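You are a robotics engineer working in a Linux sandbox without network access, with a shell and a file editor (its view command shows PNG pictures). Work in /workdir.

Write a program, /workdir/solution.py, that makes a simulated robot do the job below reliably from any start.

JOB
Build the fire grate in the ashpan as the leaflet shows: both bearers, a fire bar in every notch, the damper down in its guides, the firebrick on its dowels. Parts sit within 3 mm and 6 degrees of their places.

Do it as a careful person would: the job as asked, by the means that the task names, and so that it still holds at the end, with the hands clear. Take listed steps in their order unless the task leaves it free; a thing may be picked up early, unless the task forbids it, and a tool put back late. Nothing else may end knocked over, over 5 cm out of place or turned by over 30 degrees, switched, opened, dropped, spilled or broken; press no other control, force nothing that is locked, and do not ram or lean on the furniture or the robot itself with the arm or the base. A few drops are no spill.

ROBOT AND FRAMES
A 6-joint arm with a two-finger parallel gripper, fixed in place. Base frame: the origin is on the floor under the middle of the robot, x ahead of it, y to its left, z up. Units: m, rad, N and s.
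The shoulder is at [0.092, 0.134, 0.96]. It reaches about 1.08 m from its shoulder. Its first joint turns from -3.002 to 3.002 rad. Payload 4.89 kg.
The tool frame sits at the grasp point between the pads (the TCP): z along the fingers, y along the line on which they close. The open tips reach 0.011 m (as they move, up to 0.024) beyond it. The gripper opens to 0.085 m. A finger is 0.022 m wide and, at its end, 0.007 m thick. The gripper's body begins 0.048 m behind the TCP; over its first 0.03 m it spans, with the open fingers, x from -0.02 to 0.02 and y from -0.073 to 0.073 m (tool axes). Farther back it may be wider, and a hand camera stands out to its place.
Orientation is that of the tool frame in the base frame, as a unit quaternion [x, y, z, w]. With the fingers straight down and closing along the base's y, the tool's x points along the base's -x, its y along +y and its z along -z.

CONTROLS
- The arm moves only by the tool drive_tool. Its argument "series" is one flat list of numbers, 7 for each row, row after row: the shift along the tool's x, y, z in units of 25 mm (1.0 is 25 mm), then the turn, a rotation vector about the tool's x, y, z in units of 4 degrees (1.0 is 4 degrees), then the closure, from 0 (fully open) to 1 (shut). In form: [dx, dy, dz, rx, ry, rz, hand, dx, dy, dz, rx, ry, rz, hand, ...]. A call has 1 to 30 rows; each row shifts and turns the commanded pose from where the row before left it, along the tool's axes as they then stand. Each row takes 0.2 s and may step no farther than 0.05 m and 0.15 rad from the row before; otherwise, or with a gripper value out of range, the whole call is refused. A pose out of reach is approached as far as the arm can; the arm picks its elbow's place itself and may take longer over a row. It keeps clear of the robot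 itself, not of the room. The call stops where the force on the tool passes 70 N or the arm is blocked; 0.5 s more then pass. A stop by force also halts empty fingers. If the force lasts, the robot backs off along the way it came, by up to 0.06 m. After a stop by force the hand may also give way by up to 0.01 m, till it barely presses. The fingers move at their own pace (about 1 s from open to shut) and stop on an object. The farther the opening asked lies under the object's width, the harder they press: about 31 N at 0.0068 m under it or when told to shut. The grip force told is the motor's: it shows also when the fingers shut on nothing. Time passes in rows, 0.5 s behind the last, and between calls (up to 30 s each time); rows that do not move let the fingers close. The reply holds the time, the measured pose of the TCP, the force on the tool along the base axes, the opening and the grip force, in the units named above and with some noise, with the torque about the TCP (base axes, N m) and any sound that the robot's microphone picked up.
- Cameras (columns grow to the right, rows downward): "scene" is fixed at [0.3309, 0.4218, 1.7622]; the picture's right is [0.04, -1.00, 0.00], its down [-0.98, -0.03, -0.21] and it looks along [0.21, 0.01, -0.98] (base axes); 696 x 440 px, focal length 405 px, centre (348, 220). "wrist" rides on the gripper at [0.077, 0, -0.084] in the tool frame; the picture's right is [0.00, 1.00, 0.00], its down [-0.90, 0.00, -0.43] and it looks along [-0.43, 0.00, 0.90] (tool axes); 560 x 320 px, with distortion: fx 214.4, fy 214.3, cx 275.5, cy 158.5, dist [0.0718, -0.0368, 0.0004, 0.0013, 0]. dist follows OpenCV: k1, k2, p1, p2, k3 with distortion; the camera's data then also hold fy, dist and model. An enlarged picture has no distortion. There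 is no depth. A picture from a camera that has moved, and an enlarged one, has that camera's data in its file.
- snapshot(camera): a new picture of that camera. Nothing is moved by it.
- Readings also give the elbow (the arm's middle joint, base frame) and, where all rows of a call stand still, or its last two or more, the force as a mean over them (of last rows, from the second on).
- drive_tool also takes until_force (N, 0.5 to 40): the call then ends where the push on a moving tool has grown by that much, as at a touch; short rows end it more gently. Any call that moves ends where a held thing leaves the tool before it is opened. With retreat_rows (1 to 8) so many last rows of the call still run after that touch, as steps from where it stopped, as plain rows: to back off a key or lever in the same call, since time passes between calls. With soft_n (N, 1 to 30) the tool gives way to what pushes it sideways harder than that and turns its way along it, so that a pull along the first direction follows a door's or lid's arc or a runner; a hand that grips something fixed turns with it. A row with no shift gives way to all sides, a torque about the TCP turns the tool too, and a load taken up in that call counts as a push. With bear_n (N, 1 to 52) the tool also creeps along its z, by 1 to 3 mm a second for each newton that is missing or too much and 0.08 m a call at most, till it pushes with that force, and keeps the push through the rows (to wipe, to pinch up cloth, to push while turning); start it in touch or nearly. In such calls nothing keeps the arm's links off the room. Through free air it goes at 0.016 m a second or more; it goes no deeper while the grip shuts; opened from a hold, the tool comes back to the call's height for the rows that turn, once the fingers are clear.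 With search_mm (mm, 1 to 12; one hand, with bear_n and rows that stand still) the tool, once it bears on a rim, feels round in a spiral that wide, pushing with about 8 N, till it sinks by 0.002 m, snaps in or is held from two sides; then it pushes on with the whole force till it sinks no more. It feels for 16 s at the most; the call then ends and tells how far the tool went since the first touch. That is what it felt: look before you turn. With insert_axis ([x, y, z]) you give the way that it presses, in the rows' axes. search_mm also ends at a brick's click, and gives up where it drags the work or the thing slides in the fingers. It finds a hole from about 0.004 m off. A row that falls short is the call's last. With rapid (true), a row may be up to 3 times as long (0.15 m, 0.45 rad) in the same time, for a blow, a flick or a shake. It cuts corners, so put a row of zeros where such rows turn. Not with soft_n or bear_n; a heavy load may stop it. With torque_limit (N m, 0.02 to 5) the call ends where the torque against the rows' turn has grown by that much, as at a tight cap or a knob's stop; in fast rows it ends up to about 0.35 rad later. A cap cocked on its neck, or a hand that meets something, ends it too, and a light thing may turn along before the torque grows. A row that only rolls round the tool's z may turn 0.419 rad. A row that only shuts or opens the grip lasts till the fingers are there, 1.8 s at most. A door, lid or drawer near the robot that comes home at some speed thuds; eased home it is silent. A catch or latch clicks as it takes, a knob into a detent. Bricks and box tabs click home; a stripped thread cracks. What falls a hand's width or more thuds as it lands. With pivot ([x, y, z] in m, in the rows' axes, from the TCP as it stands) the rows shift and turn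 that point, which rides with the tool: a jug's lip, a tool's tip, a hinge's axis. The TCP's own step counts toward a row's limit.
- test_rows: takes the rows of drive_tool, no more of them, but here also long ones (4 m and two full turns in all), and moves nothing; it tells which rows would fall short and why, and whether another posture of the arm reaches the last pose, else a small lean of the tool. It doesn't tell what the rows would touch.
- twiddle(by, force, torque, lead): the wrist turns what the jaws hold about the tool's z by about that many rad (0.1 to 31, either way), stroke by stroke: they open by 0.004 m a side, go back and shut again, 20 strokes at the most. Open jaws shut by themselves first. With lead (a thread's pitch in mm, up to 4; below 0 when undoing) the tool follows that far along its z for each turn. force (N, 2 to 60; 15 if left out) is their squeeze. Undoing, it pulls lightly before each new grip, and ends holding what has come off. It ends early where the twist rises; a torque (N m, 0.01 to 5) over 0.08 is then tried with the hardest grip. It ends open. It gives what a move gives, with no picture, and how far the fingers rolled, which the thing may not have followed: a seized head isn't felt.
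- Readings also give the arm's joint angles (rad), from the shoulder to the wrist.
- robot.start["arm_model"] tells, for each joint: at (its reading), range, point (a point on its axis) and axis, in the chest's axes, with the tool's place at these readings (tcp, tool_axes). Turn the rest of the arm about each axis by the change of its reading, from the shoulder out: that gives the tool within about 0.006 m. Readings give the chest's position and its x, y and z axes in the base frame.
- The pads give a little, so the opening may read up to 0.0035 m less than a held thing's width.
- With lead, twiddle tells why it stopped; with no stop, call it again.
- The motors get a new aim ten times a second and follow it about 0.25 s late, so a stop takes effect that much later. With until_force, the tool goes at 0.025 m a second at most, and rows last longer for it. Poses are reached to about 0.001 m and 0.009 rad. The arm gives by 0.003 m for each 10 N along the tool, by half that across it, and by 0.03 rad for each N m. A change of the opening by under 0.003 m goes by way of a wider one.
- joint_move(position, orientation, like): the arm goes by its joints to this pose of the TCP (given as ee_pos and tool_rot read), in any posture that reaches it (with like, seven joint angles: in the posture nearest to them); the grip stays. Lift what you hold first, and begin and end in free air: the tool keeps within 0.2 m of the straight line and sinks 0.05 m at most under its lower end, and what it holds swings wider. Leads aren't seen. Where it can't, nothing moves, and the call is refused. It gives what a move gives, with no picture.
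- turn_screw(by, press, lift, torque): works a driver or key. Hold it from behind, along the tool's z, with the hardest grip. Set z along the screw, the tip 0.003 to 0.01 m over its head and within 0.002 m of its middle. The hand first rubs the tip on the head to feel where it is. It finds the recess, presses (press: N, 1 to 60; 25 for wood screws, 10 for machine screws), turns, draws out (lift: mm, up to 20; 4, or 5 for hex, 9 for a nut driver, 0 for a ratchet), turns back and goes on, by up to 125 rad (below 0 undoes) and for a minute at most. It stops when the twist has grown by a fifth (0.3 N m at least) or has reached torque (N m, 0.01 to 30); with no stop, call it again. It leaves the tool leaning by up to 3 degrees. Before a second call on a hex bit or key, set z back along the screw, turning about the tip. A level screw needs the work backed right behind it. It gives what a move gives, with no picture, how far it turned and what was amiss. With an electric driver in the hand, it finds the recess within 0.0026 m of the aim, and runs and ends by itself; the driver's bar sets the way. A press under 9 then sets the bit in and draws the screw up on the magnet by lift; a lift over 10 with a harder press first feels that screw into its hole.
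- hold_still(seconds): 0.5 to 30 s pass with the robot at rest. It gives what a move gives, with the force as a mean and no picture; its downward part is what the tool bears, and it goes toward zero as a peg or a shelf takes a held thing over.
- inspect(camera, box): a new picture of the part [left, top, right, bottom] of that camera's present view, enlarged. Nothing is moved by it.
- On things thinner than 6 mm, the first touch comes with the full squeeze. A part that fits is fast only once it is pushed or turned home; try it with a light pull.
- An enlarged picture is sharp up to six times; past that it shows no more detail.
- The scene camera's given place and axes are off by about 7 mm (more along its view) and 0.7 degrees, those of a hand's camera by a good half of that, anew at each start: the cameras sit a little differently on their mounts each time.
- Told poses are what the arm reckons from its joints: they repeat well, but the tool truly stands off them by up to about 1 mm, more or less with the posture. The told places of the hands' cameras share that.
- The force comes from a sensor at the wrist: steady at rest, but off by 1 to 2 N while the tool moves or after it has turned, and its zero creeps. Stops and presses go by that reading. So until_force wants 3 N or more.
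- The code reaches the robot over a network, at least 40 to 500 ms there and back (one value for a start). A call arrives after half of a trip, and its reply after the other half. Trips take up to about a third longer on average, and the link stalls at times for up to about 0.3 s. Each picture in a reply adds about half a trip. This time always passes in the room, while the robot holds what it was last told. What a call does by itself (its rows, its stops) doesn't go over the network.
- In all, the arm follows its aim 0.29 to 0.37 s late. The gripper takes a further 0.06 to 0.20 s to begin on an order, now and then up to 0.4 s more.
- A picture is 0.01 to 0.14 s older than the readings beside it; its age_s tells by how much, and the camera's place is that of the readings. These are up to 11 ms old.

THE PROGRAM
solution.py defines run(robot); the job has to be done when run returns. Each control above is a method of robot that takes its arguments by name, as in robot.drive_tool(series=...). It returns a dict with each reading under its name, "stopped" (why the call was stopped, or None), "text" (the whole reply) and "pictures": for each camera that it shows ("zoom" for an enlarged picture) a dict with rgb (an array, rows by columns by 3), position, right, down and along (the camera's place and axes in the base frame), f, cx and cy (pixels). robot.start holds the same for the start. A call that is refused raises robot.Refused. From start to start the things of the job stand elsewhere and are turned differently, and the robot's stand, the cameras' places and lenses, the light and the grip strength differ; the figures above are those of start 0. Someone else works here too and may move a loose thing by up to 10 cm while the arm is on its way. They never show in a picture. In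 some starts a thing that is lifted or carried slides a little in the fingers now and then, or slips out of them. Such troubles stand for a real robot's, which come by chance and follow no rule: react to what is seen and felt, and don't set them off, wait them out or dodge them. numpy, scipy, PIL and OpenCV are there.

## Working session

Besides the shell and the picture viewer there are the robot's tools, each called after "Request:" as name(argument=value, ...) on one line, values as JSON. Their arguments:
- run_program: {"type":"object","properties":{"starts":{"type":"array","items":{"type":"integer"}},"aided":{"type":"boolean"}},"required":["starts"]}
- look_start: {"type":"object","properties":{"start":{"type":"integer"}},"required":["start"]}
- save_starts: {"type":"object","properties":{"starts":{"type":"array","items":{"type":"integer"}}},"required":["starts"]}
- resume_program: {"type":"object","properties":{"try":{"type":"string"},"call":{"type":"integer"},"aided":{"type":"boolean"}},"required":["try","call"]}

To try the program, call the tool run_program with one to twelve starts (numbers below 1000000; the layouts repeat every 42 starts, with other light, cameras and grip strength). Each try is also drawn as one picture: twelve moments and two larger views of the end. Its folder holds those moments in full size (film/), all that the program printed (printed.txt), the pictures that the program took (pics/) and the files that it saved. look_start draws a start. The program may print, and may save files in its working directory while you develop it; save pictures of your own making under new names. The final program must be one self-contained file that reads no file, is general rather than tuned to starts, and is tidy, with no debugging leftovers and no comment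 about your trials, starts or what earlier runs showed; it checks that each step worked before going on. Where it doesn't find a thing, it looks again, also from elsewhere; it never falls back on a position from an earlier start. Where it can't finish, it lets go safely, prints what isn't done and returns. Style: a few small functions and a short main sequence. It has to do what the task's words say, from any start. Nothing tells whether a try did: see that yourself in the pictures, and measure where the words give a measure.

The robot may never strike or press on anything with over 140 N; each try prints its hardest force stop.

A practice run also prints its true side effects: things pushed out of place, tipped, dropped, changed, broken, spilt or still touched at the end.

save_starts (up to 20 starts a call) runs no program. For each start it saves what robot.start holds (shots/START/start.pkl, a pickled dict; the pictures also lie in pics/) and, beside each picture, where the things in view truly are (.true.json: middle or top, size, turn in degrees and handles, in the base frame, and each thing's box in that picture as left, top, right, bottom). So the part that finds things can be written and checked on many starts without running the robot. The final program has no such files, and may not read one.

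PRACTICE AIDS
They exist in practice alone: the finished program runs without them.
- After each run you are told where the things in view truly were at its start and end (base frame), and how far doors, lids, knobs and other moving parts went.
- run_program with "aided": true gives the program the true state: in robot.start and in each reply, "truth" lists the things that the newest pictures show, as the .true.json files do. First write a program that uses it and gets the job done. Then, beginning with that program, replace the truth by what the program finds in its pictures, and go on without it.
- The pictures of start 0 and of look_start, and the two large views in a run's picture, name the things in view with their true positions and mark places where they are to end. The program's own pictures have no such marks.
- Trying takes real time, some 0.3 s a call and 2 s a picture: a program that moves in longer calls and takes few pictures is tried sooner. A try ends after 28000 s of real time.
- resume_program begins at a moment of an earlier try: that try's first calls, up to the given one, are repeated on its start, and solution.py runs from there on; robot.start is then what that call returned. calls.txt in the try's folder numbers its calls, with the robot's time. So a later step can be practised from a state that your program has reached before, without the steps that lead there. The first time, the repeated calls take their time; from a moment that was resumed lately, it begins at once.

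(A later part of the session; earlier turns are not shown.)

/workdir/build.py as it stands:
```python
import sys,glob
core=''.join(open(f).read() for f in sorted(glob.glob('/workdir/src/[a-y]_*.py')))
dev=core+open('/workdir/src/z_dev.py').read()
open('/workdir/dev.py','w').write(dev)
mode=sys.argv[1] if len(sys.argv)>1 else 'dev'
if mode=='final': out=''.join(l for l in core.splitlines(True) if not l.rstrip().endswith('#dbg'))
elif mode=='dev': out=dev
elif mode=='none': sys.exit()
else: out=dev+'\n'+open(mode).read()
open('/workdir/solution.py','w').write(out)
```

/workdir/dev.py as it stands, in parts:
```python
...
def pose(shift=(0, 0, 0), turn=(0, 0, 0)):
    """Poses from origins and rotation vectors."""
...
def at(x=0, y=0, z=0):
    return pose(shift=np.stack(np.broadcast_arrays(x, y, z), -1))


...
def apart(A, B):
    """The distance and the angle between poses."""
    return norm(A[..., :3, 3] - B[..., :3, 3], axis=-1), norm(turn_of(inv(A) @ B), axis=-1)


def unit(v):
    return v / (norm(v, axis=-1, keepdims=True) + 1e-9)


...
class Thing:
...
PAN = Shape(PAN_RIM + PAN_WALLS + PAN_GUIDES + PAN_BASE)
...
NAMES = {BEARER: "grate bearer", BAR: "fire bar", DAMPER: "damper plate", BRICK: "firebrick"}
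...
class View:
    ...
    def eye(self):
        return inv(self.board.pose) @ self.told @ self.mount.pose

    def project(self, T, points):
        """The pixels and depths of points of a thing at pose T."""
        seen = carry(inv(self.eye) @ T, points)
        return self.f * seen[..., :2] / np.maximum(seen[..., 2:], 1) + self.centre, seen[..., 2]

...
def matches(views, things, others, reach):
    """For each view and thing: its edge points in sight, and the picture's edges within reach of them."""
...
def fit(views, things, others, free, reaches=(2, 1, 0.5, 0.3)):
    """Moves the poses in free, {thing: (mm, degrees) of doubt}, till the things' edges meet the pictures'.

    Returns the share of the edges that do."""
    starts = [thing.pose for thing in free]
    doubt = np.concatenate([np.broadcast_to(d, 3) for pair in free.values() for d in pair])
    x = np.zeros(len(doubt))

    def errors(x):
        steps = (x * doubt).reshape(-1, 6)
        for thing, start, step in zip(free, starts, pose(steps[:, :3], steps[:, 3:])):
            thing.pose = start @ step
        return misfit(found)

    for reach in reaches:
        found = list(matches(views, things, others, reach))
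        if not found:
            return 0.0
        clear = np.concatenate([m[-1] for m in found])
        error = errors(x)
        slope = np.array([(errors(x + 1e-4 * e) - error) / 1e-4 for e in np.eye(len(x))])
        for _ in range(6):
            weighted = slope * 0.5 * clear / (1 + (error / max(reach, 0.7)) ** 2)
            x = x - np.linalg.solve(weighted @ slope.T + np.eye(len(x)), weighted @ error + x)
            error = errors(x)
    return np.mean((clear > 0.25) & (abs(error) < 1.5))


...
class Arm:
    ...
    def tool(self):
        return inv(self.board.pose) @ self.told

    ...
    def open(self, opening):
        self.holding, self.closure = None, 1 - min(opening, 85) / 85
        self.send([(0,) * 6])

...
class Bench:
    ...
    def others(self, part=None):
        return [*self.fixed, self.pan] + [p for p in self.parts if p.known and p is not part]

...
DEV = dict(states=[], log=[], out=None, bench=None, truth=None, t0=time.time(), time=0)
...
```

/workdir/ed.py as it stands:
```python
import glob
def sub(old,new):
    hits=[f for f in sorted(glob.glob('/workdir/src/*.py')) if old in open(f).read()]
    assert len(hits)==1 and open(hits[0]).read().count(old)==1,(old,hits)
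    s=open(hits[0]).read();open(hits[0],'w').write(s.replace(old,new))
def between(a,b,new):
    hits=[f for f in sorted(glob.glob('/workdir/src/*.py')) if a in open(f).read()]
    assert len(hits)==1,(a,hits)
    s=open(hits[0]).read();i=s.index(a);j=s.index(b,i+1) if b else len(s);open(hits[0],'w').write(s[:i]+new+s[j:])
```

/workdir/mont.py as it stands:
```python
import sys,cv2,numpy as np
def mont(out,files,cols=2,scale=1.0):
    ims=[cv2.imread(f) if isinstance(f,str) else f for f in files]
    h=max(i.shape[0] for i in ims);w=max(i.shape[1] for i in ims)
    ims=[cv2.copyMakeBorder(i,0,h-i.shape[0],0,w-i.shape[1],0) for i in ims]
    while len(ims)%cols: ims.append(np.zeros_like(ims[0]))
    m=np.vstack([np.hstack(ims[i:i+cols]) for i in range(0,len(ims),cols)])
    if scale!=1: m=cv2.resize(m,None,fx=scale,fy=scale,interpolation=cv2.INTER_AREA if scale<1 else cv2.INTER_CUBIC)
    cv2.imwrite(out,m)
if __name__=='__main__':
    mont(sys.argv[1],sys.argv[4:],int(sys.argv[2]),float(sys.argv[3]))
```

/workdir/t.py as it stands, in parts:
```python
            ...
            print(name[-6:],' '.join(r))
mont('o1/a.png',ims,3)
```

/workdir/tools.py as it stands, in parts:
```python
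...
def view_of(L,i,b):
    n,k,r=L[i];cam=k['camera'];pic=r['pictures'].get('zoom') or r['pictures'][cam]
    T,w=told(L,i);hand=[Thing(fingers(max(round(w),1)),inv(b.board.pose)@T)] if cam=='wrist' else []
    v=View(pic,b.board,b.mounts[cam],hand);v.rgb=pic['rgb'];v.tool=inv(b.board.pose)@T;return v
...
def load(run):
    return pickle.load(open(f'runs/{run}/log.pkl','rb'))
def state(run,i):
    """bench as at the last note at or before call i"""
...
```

```bash
cd /workdir && rm -f o1 o2; mkdir -p o; sed -i 's/\[-3:\]\]/[-2:]]/; s#o1/a.png#o/a.png#; s/ims,3/ims,2/' t.py && time python3 t.py
```

```text
bearer 0.90 0.4 84/95/88 e 0.18 | 0.51 1.3 31/78/50 e 0.04 | 0.49 0.3 50/34/54 e 0.01 | 0.45 2.3 35/62/41 e-0.02 | 0.58 1.4 45/76/55 e 0.06 |
bearer 0.93 0.3 87/97/92 e 0.16 | 0.39 2.5 36/55/32 e-0.02 | 0.47 0.2 52/19/56 e-0.02 | 0.47 2.1 38/59/47 e-0.02 | 0.58 1.7 46/72/58 e 0.04 |
re bar 0.99 0.4 98/92/85 e 0.23 | 0.70 2.4 70/61/40 e 0.15 | 0.70 3.1 71/64/49 e 0.15 | 0.87 0.7 93/ 6/13 e 0.19 | 0.55 1.5 55/36/36 e-0.02 |
re bar 0.98 0.3 98/86/69 e 0.20 | 0.98 2.5 99/68/-- e 0.19 | 0.98 3.0 99/61/-- e 0.19 | 0.90 1.4 94/24/33 e 0.18 | 0.57 0.8 57/40/39 e-0.03 |
re bar 0.98 0.4 98/99/67 e 0.25 | 0.71 2.0 71/46/40 e 0.18 | 0.70 3.5 72/40/40 e 0.18 | 0.87 0.3 92/ 0/13 e 0.22 | 0.87 1.4 91/38/31 e 0.05 |
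re bar 0.99 0.3 99/80/89 e 0.24 | 0.96 2.5 96/55/-- e 0.21 | 0.96 2.9 97/55/-- e 0.21 | 0.90 0.4 95/ 6/28 e 0.20 | 0.52 0.8 52/58/36 e-0.02 |
re bar 0.97 0.4 96/86/85 e 0.22 | 0.71 2.4 73/55/31 e 0.14 | 0.72 2.8 73/66/31 e 0.14 | 0.90 2.3 92/61/26 e 0.17 | 0.89 0.7 92/54/31 e 0.02 |
re bar 0.99 0.2 99/99/59 e 0.15 | 0.98 2.1 98/74/ 0 e 0.12 | 0.98 3.4 98/69/99 e 0.12 | 0.88 1.3 93/ 0/21 e 0.12 | 0.49 0.6 50/23/34 e-0.03 |
re bar 0.97 0.2 97/72/85 e 0.25 | 0.79 2.2 81/49/31 e 0.18 | 0.79 3.2 81/52/36 e 0.18 | 0.87 0.4 92/ 5/ 9 e 0.21 | 0.88 0.6 92/49/18 e 0.03 |
 plate 0.77 0.3 89/70/81 e 0.08 | 0.50 1.3 41/46/57 e-0.00 | 0.58 1.3 43/52/68 e 0.02 | 0.39 0.7 44/42/30 e-0.02 | 0.50 0.5 13/53/54 e 0.01 |
ebrick 0.93 0.9 99/99/77 e 0.24 | 0.93 11.8 99/99/77 e 0.24 | 0.93 6.8 99/99/78 e 0.24 | 0.25 4.7 39/18/25 e-0.06 | 0.92 6.4 99/99/76 e 0.24 |
ebrick 0.94 0.6 97/99/79 e 0.21 | 0.93 11.5 95/99/79 e 0.21 | 0.93 6.5 95/99/79 e 0.21 | 0.24 0.7 64/18/ 9 e-0.06 | 0.53 0.6 18/90/17 e 0.06 |
bearer 0.89 0.2 85/89/89 e 0.17 | 0.45 1.2 27/67/41 e 0.01 | 0.50 0.1 55/34/52 e-0.00 | 0.50 2.1 38/59/52 e-0.02 | 0.58 1.2 44/76/54 e 0.04 |
bearer 0.90 0.2 81/93/92 e 0.15 | 0.43 2.9 37/63/41 e-0.02 | 0.48 0.7 42/24/64 e-0.02 | 0.48 2.3 38/57/48 e-0.02 | 0.59 2.5 47/68/60 e 0.03 |
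re bar 0.97 0.2 97/88/85 e 0.17 | 0.75 2.6 75/49/53 e 0.14 | 0.75 2.7 73/60/76 e 0.15 | 0.88 1.2 91/30/31 e 0.14 | 0.67 1.1 68/52/45 e-0.02 |
re bar 0.99 0.3 98/86/86 e 0.25 | 0.98 2.7 99/52/-- e 0.21 | 0.98 2.8 99/46/-- e 0.21 | 0.93 1.3 95/49/30 e 0.22 | 0.66 0.9 68/49/22 e 0.02 |
re bar 0.98 0.4 98/82/85 e 0.27 | 0.76 2.6 76/44/63 e 0.20 | 0.75 2.6 76/38/63 e 0.20 | 0.88 1.9 92/52/13 e 0.23 | 0.88 1.0 91/27/45 e 0.06 |
re bar 0.97 0.1 98/69/55 e 0.23 | 0.98 2.8 99/61/-- e 0.21 | 0.97 2.8 99/43/-- e 0.21 | 0.89 1.3 93/ 6/30 e 0.20 | 0.56 0.8 56/61/44 e-0.03 |
re bar 0.96 0.3 94/93/94 e 0.22 | 0.73 2.7 74/57/49 e 0.17 | 0.74 2.5 75/55/49 e 0.16 | 0.85 1.0 90/ 0/31 e 0.18 | 0.88 0.6 89/81/45 e 0.01 |
re bar 0.99 0.6 98/99/79 e 0.22 | 0.97 2.9 98/37/ 0 e 0.20 | 0.97 2.6 98/40/-- e 0.20 | 0.89 1.2 93/ 5/35 e 0.19 | 0.65 0.7 65/37/34 e-0.03 |
re bar 0.97 0.2 96/82/85 e 0.24 | 0.82 2.6 84/46/53 e 0.19 | 0.82 2.7 84/41/53 e 0.19 | 0.87 0.6 91/11/26 e 0.20 | 0.90 0.7 93/33/40 e 0.03 |
 plate 0.75 0.2 81/70/77 e 0.08 | 0.56 1.9 45/46/78 e 0.00 | 0.59 1.8 38/54/74 e 0.02 | 0.55 1.2 59/60/45 e-0.02 | 0.48 0.9 11/52/52 e 0.02 |
ebrick 0.97 0.5 95/96/91 e 0.17 | 0.96 11.2 95/96/93 e 0.16 | 0.97 6.3 95/97/93 e 0.16 | 0.22 1.6 73/14/ 8 e-0.06 | 0.50 0.8 10/90/ 6 e 0.05 |
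bearer 0.91 0.2 87/90/92 e 0.18 | 0.48 1.3 37/74/47 e 0.04 | 0.49 0.3 52/35/53 e 0.01 | 0.49 2.2 41/54/46 e-0.02 | 0.59 1.5 44/78/57 e 0.06 |
bearer 0.92 0.5 83/95/93 e 0.17 | 0.45 1.8 42/66/38 e-0.03 | 0.48 0.5 53/26/57 e-0.02 | 0.51 2.4 44/55/55 e-0.01 | 0.59 2.3 44/75/60 e 0.04 |
re bar 0.93 0.0 92/75/90 e 0.17 | 0.77 2.3 76/66/58 e 0.12 | 0.75 2.9 76/40/58 e 0.12 | 0.86 0.1 90/11/36 e 0.14 | 0.65 2.3 64/38/53 e-0.03 |
re bar 1.00 0.2 99/93/99 e 0.18 | 0.92 1.7 90/90/-- e 0.08 | 0.99 2.9 99/72/-- e 0.14 | 0.91 0.2 95/18/33 e 0.15 | 0.67 0.9 67/55/64 e-0.02 |
re bar 0.97 0.4 97/93/85 e 0.24 | 0.74 2.4 74/49/67 e 0.17 | 0.74 2.8 74/68/63 e 0.17 | 0.87 1.0 92/ 6/13 e 0.20 | 0.88 0.4 91/55/26 e 0.07 |
re bar 0.99 0.5 98/92/90 e 0.19 | 0.88 1.5 87/59/-- e 0.08 | 0.98 2.9 99/58/99 e 0.19 | 0.88 0.5 94/ 6/19 e 0.16 | 0.57 0.9 58/37/23 e-0.03 |
re bar 0.98 0.1 96/99/90 e 0.25 | 0.74 2.0 75/64/31 e 0.18 | 0.74 3.4 75/52/49 e 0.18 | 0.87 1.3 91/12/36 e 0.21 | 0.90 0.7 93/66/31 e 0.05 |
re bar 0.99 0.5 98/99/69 e 0.16 | 0.89 1.5 88/77/-- e 0.07 | 0.99 2.5 99/75/ 0 e 0.12 | 0.89 0.7 93/ 6/41 e 0.13 | 0.55 1.0 55/33/46 e-0.03 |
re bar 0.97 0.4 97/71/81 e 0.26 | 0.84 2.6 84/38/94 e 0.20 | 0.84 2.6 84/49/94 e 0.20 | 0.89 1.7 93/55/31 e 0.21 | 0.89 0.5 93/44/18 e 0.04 |
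 plate 0.84 0.4 81/83/88 e 0.09 | 0.61 0.2 45/59/65 e-0.00 | 0.63 0.9 41/60/71 e 0.02 | 0.55 0.7 44/59/50 e-0.02 | 0.53 0.7  9/58/52 e 0.02 |
ebrick 0.97 0.7 95/99/92 e 0.15 | 0.95 11.4 82/99/92 e 0.15 | 0.96 6.5 90/99/92 e 0.15 | 0.23 1.5 64/18/ 9 e-0.06 | 0.52 0.8 18/90/16 e 0.03 |
real	0m50.597s
user	0m49.018s
sys	0m1.705s
```

View /workdir/o/a.png

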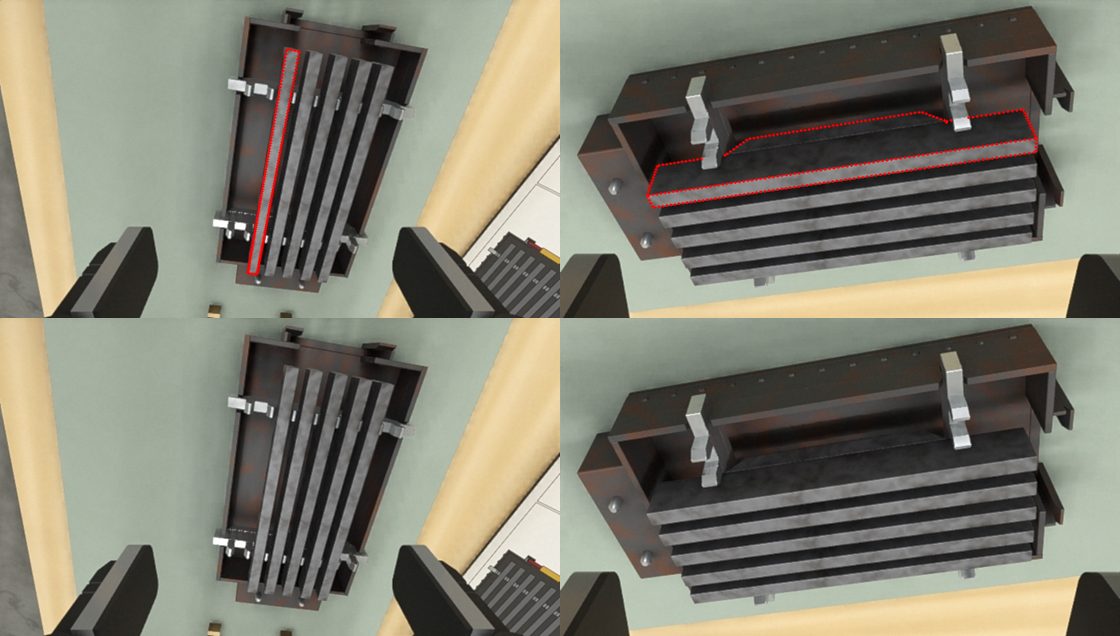

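```bash
cd /workdir && cat > e1.py <<'E'
from ed import *
sub('''    Returns the share of the edges that do."""''','''    Returns the share of the edges that do, among those that fix the first pose along its worst axis."""''')
sub('''    return np.mean((clear > 0.25) & (abs(error) < 1.5))''','''    return min(np.average((clear > 0.25) & (abs(error) < 1.5), weights=s ** 2 + 1e-9) for s in slope[:3])''')
E
python3 e1.py; python3 build.py none; cat > t.py <<'E'
from tools import *
for run in ('013_start0','013_start1','013_start17','013_start19','013_start20','013_start24'):
    S=pickle.load(open(f'runs/{run}/states.pkl','rb'));name='';res={}
    dev.DEV['out']=open('/dev/null','w')
    for n,a,st in S:
        if a[0]=='PLAN': name=a[1];first=True
        if a[0]=='prepick':
            L,b,_=state(run,n);v=view_of(L,n,b);p=min(b.parts,key=lambda p:apart(p.pose,a[2])[0]);up=abs(p.pose[2,:3])
            res.setdefault('pre '+name,[]).append(fit([v],[p],b.others(p),{p:(1-.95*up,.02+.3*up)}))
        if a[0]=='slide' and first:
            first=False;L,b,_=state(run,n);v=view_of(L,n,b);sh={v:k for k,v in NAMES.items()}[name];pan=Thing(PAN,b.pan.pose)
            res.setdefault('pan',[]).append(fit([v],[pan],[Thing(sh,v.tool@a[4]),*(p for p in b.parts if p.known)],{pan:((2,2,0),(0,0,1))}))
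        if a[0]=='examine' and name and a[2][2,3]>30:
            L,b,_=state(run,n);p=min(b.parts,key=lambda p:apart(p.pose,a[2])[0]);vs=[view_of(L,i,b) for i in (n,n-2)];T=p.pose
            for k,off in enumerate((at(),at(z=-11),at(z=-6),at(x=8),at(x=5),at(y=6),at(z=11))):
                p.pose=off@T;s=fit(vs,[p],b.others(p),{p:(2,.2)})
                res.setdefault(name+str(k),[]).append(s if apart(p.pose,off@T)[0]<2.2 else 0)
    print(run)
    for k,v in res.items():
        if k[-1] in '123456': print('  ',k,'max %.2f'%max(v),end='')
        else: print('\n  ',k,np.array(v),end='')
    print()
E
time python3 t.py
```

```text
013_start0

   pre grate bearer [0.73 0.67]
   pan [0.84 0.84 0.85 0.82 0.8  0.82 0.81 0.78 0.87 0.63 0.86 0.92]
   grate bearer0 [0.84 0.88]   grate bearer1 max 0.30   grate bearer2 max 0.42   grate bearer3 max 0.38   grate bearer4 max 0.38   grate bearer5 max 0.44   grate bearer6 max 0.00
   pre fire bar [1.   0.79 1.   0.97 0.89 0.99 0.89]
   fire bar0 [0.93 0.81 0.85 0.92 0.87 0.84 0.81]   fire bar1 max 0.72   fire bar2 max 0.00   fire bar3 max 0.30   fire bar4 max 0.33   fire bar5 max 0.46   fire bar6 max 0.49
   pre damper plate [0.82]
   damper plate0 [0.64]   damper plate1 max 0.34   damper plate2 max 0.41   damper plate3 max 0.38   damper plate4 max 0.00   damper plate5 max 0.21   damper plate6 max 0.30
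   pre firebrick [0.57 0.48]
   firebrick0 [0.76 0.76]   firebrick1 max 0.00   firebrick2 max 0.00   firebrick3 max 0.14   firebrick4 max 0.16   firebrick5 max 0.10   firebrick6 max 0.00
013_start1

   pre grate bearer [0.81 0.72]
   pan [0.9  0.89 0.85 0.87 0.83 0.87 0.85 0.77 0.84 0.77 1.  ]
   grate bearer0 [0.92 0.91]   grate bearer1 max 0.31   grate bearer2 max 0.43   grate bearer3 max 0.35   grate bearer4 max 0.34   grate bearer5 max 0.41   grate bearer6 max 0.00
   pre fire bar [0.99 1.   1.   0.96 0.99 0.96 0.59 0.95]
   fire bar0 [0.88 0.85 0.84 0.9  0.94 0.99 0.89]   fire bar1 max 0.49   fire bar2 max 0.53   fire bar3 max 0.31   fire bar4 max 0.45   fire bar5 max 0.47   fire bar6 max 0.44
   pre damper plate [0.77]
   damper plate0 [0.78]   damper plate1 max 0.41   damper plate2 max 0.43   damper plate3 max 0.34   damper plate4 max 0.42   damper plate5 max 0.11   damper plate6 max 0.23
   pre firebrick [0.75]
   firebrick0 [0.81]   firebrick1 max 0.00   firebrick2 max 0.00   firebrick3 max 0.12   firebrick4 max 0.14   firebrick5 max 0.00   firebrick6 max 0.00
013_start17

   pre grate bearer [0.7  0.69]
   pan [0.87 0.85 0.86 0.78 0.85 0.85 0.87 0.84 0.74 0.63 0.92]
   grate bearer0 [0.89 0.86]   grate bearer1 max 0.32   grate bearer2 max 0.42   grate bearer3 max 0.37   grate bearer4 max 0.40   grate bearer5 max 0.49   grate bearer6 max 0.00
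   pre fire bar [0.79 0.79 0.58 0.98 0.58 0.99 0.95]
   fire bar0 [0.95 0.99 0.95 0.96 0.95 0.99 0.96]   fire bar1 max 0.59   fire bar2 max 0.57   fire bar3 max 0.29   fire bar4 max 0.41   fire bar5 max 0.65   fire bar6 max 0.45
   pre damper plate [0.84]
   damper plate0 [0.82]   damper plate1 max 0.32   damper plate2 max 0.44   damper plate3 max 0.41   damper plate4 max 0.39   damper plate5 max 0.19   damper plate6 max 0.15
   pre firebrick [0.5]
   firebrick0 [0.91]   firebrick1 max 0.00   firebrick2 max 0.00   firebrick3 max 0.18   firebrick4 max 0.21   firebrick5 max 0.10   firebrick6 max 0.18
013_start19

   pre grate bearer [0.67 0.68]
   pan [0.82 0.79 0.85 0.81 0.87 0.79 0.88 0.69 0.71 0.64 0.86]
   grate bearer0 [0.89 0.83]   grate bearer1 max 0.28   grate bearer2 max 0.39   grate bearer3 max 0.36   grate bearer4 max 0.38   grate bearer5 max 0.37   grate bearer6 max 0.18
   pre fire bar [0.98 0.99 1.   0.98 1.   1.   0.99 0.97]
   fire bar0 [0.95 0.91 0.86 0.9  0.91 0.84 0.86]   fire bar1 max 0.00   fire bar2 max 0.74   fire bar3 max 0.36   fire bar4 max 0.49   fire bar5 max 0.57   fire bar6 max 0.28
   pre damper plate [0.87]
   damper plate0 [0.75]   damper plate1 max 0.44   damper plate2 max 0.38   damper plate3 max 0.42   damper plate4 max 0.00   damper plate5 max 0.13   damper plate6 max 0.24
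   pre firebrick [0.57]
   firebrick0 [0.85]   firebrick1 max 0.00   firebrick2 max 0.00   firebrick3 max 0.00   firebrick4 max 0.21   firebrick5 max 0.06   firebrick6 max 0.16
013_start20

   pre grate bearer [0.67 0.64]
   pan [0.84 0.86 0.77 0.81 0.78 0.74 0.65 0.69 0.71 0.85 0.95 0.   0.9 ]
   grate bearer0 [0.87 0.84]   grate bearer1 max 0.30   grate bearer2 max 0.45   grate bearer3 max 0.37   grate bearer4 max 0.39   grate bearer5 max 0.43   grate bearer6 max 0.00
   pre fire bar [0.76 0.75 0.97 0.79 0.98 0.94 0.92]
   fire bar0 [0.88 0.89 0.91 0.67 0.95 0.91 0.88]   fire bar1 max 0.00   fire bar2 max 0.00   fire bar3 max 0.41   fire bar4 max 0.41   fire bar5 max 0.61   fire bar6 max 0.51
   pre damper plate [0.78]
   damper plate0 [0.68]   damper plate1 max 0.42   damper plate2 max 0.48   damper plate3 max 0.54   damper plate4 max 0.42   damper plate5 max 0.19   damper plate6 max 0.30
   pre firebrick [0.53 0.83 0.49]
   firebrick0 [0.95]   firebrick1 max 0.00   firebrick2 max 0.00   firebrick3 max 0.14   firebrick4 max 0.18   firebrick5 max 0.04   firebrick6 max 0.14
013_start24

   pre grate bearer [0.85 0.74]
   pan [0.86 0.86 0.88 0.86 0.89 0.89 0.85 0.8  0.9  0.77 0.94]
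   grate bearer0 [0.87 0.82]   grate bearer1 max 0.38   grate bearer2 max 0.45   grate bearer3 max 0.00   grate bearer4 max 0.46   grate bearer5 max 0.41   grate bearer6 max 0.00
   pre fire bar [1.   1.   0.99 0.79 1.   0.97 0.99 0.99]
   fire bar0 [0.86 0.96 0.92 0.94 0.94 0.88 0.79]   fire bar1 max 0.76   fire bar2 max 0.00   fire bar3 max 0.44   fire bar4 max 0.53   fire bar5 max 0.60   fire bar6 max 0.46
   pre damper plate [0.79]
   damper plate0 [0.77]   damper plate1 max 0.57   damper plate2 max 0.47   damper plate3 max 0.56   damper plate4 max 0.50   damper plate5 max 0.23   damper plate6 max 0.12
   pre firebrick [0.47]
   firebrick0 [0.96]   firebrick1 max 0.00   firebrick2 max 0.00   firebrick3 max 0.17   firebrick4 max 0.00   firebrick5 max 0.10   firebrick6 max 0.13
real	1m26.597s
user	1m24.715s
sys	0m2.012s
```

```bash
cd /workdir && cat > t.py <<'E'
from tools import *
rng=np.random.default_rng(1)
for run in ('013_start0','013_start17','013_start20'):
    S=pickle.load(open(f'runs/{run}/states.pkl','rb'));name='';res={}
    dev.DEV['out']=open('/dev/null','w')
    for n,a,st in S:
        if a[0]=='PLAN': name=a[1];first=True
        offs=[at(*(r*unit(rng.normal(size=2)))) for r in (7,10,15,30,50,80)]
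        if a[0]=='prepick':
            L,b,_=state(run,n);v=view_of(L,n,b);p=min(b.parts,key=lambda p:apart(p.pose,a[2])[0]);up=abs(p.pose[2,:3]);T=p.pose;r=[]
            for off in offs:
                p.pose=off@T;s=fit([v],[p],b.others(p),{p:(1-.95*up,.02+.3*up)});r.append(s*(apart(p.pose,off@T)[0]<4))
            res.setdefault('pre '+name,[]).append(r)
        if a[0]=='slide' and first:
            first=False;L,b,_=state(run,n);v=view_of(L,n,b);sh={v:k for k,v in NAMES.items()}[name];r=[]
            for off in offs:
                pan=Thing(PAN,off@b.pan.pose)
                s=fit([v],[pan],[Thing(sh,v.tool@a[4]),*(Thing(p.shape,off@p.pose) for p in b.parts if p.known)],{pan:((2,2,0),(0,0,1))});r.append(s*(apart(pan.pose,b.pan.pose)[0]>2))
            res.setdefault('pan',[]).append(r)
    print(run)
    for k,v in res.items(): print('  ',k,np.max(v,0))
E
time python3 t.py
```

```text
013_start0
   pre grate bearer [0.25 0.31 0.32 0.01 0.09 0.01]
   pan [0.7  0.77 0.58 0.54 0.43 0.34]
   pre fire bar [0.25 0.5  0.5  0.22 0.2  0.17]
   pre damper plate [0.13 0.05 0.01 0.   0.33 0.  ]
   pre firebrick [0.   0.19 0.   0.02 0.   0.16]
013_start17
   pre grate bearer [0.33 0.4  0.17 0.42 0.23 0.11]
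   pan [0.58 0.53 0.56 0.43 0.45 0.35]
   pre fire bar [0.06 0.5  0.5  0.58 0.38 0.73]
   pre damper plate [0.05 0.04 0.   0.07 0.04 0.  ]
   pre firebrick [0.04 0.01 0.01 0.   0.   0.  ]
013_start20
   pre grate bearer [0.23 0.25 0.24 0.19 0.3  0.43]
   pan [0.53 0.46 0.62 0.91 0.46 0.33]
   pre fire bar [0.22 0.96 0.25 0.18 0.43 0.29]
   pre damper plate [0.16 0.08 0.04 0.3  0.05 0.  ]
   pre firebrick [0.33 0.   0.06 0.03 0.   0.  ]
real	0m30.252s
user	0m29.683s
sys	0m0.760s
```

```bash
cd /workdir && cat > t.py <<'E'
from tools import *
rng=np.random.default_rng(1)
def stats(v,pan,oth):
    out=[]
    for view,thing,points,pixels,normals,clear in matches([v],[pan],oth,0.3):
        err=((view.project(pan.pose,points)[0]-pixels)*normals).sum(1)
        w=[(((view.project(pan.pose@pose(e*.01),points)[0]-view.project(pan.pose,points)[0])*normals).sum(1))**2+1e-12 for e in np.eye(3)]
        return [min(np.average((clear>c)&(abs(err)<1.5),weights=x) for x in w) for c in (.25,.5,.7,.85)]
    return [0]*4
for run in ('013_start0','013_start17','013_start20','013_start24'):
    S=pickle.load(open(f'runs/{run}/states.pkl','rb'));name='';res={}
    dev.DEV['out']=open('/dev/null','w')
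    for n,a,st in S:
        if a[0]=='PLAN': name=a[1];first=a[-1][1,3]>-20
        offs=[at(*(r*unit(rng.normal(size=2)))) for r in (0,7,10,15,30,50,80)]
        if a[0]=='slide' and first:
            first=False;L,b,_=state(run,n);v=view_of(L,n,b);sh={v:k for k,v in NAMES.items()}[name];r=[]
            for k,off in enumerate(offs):
                pan=Thing(PAN,off@b.pan.pose);oth=[Thing(sh,v.tool@a[4]),*(Thing(p.shape,off@p.pose) for p in b.parts if p.known)]
                s=fit([v],[pan],oth,{pan:((2,2,0),(0,0,1))});r.append(np.array(stats(v,pan,oth))*(k==0 or apart(pan.pose,b.pan.pose)[0]>2))
            res.setdefault('pan',[]).append(r)
    print(run)
    for k,v in res.items(): v=np.array(v);print('  ',k,'true min',v[:,0].min(0),'false max',v[:,1:].max((0,1)))
E
time python3 t.py
```

```text
013_start0
   pan true min [0.57 0.46 0.32 0.22] false max [0.57 0.5  0.49 0.47]
013_start17
   pan true min [0.63 0.63 0.49 0.41] false max [0.57 0.46 0.43 0.41]
013_start20
   pan true min [0.63 0.6  0.59 0.39] false max [0.66 0.54 0.49 0.3 ]
013_start24
   pan true min [0.78 0.73 0.56 0.56] false max [0.8  0.73 0.68 0.48]
real	0m22.050s
user	0m21.636s
sys	0m0.604s
```

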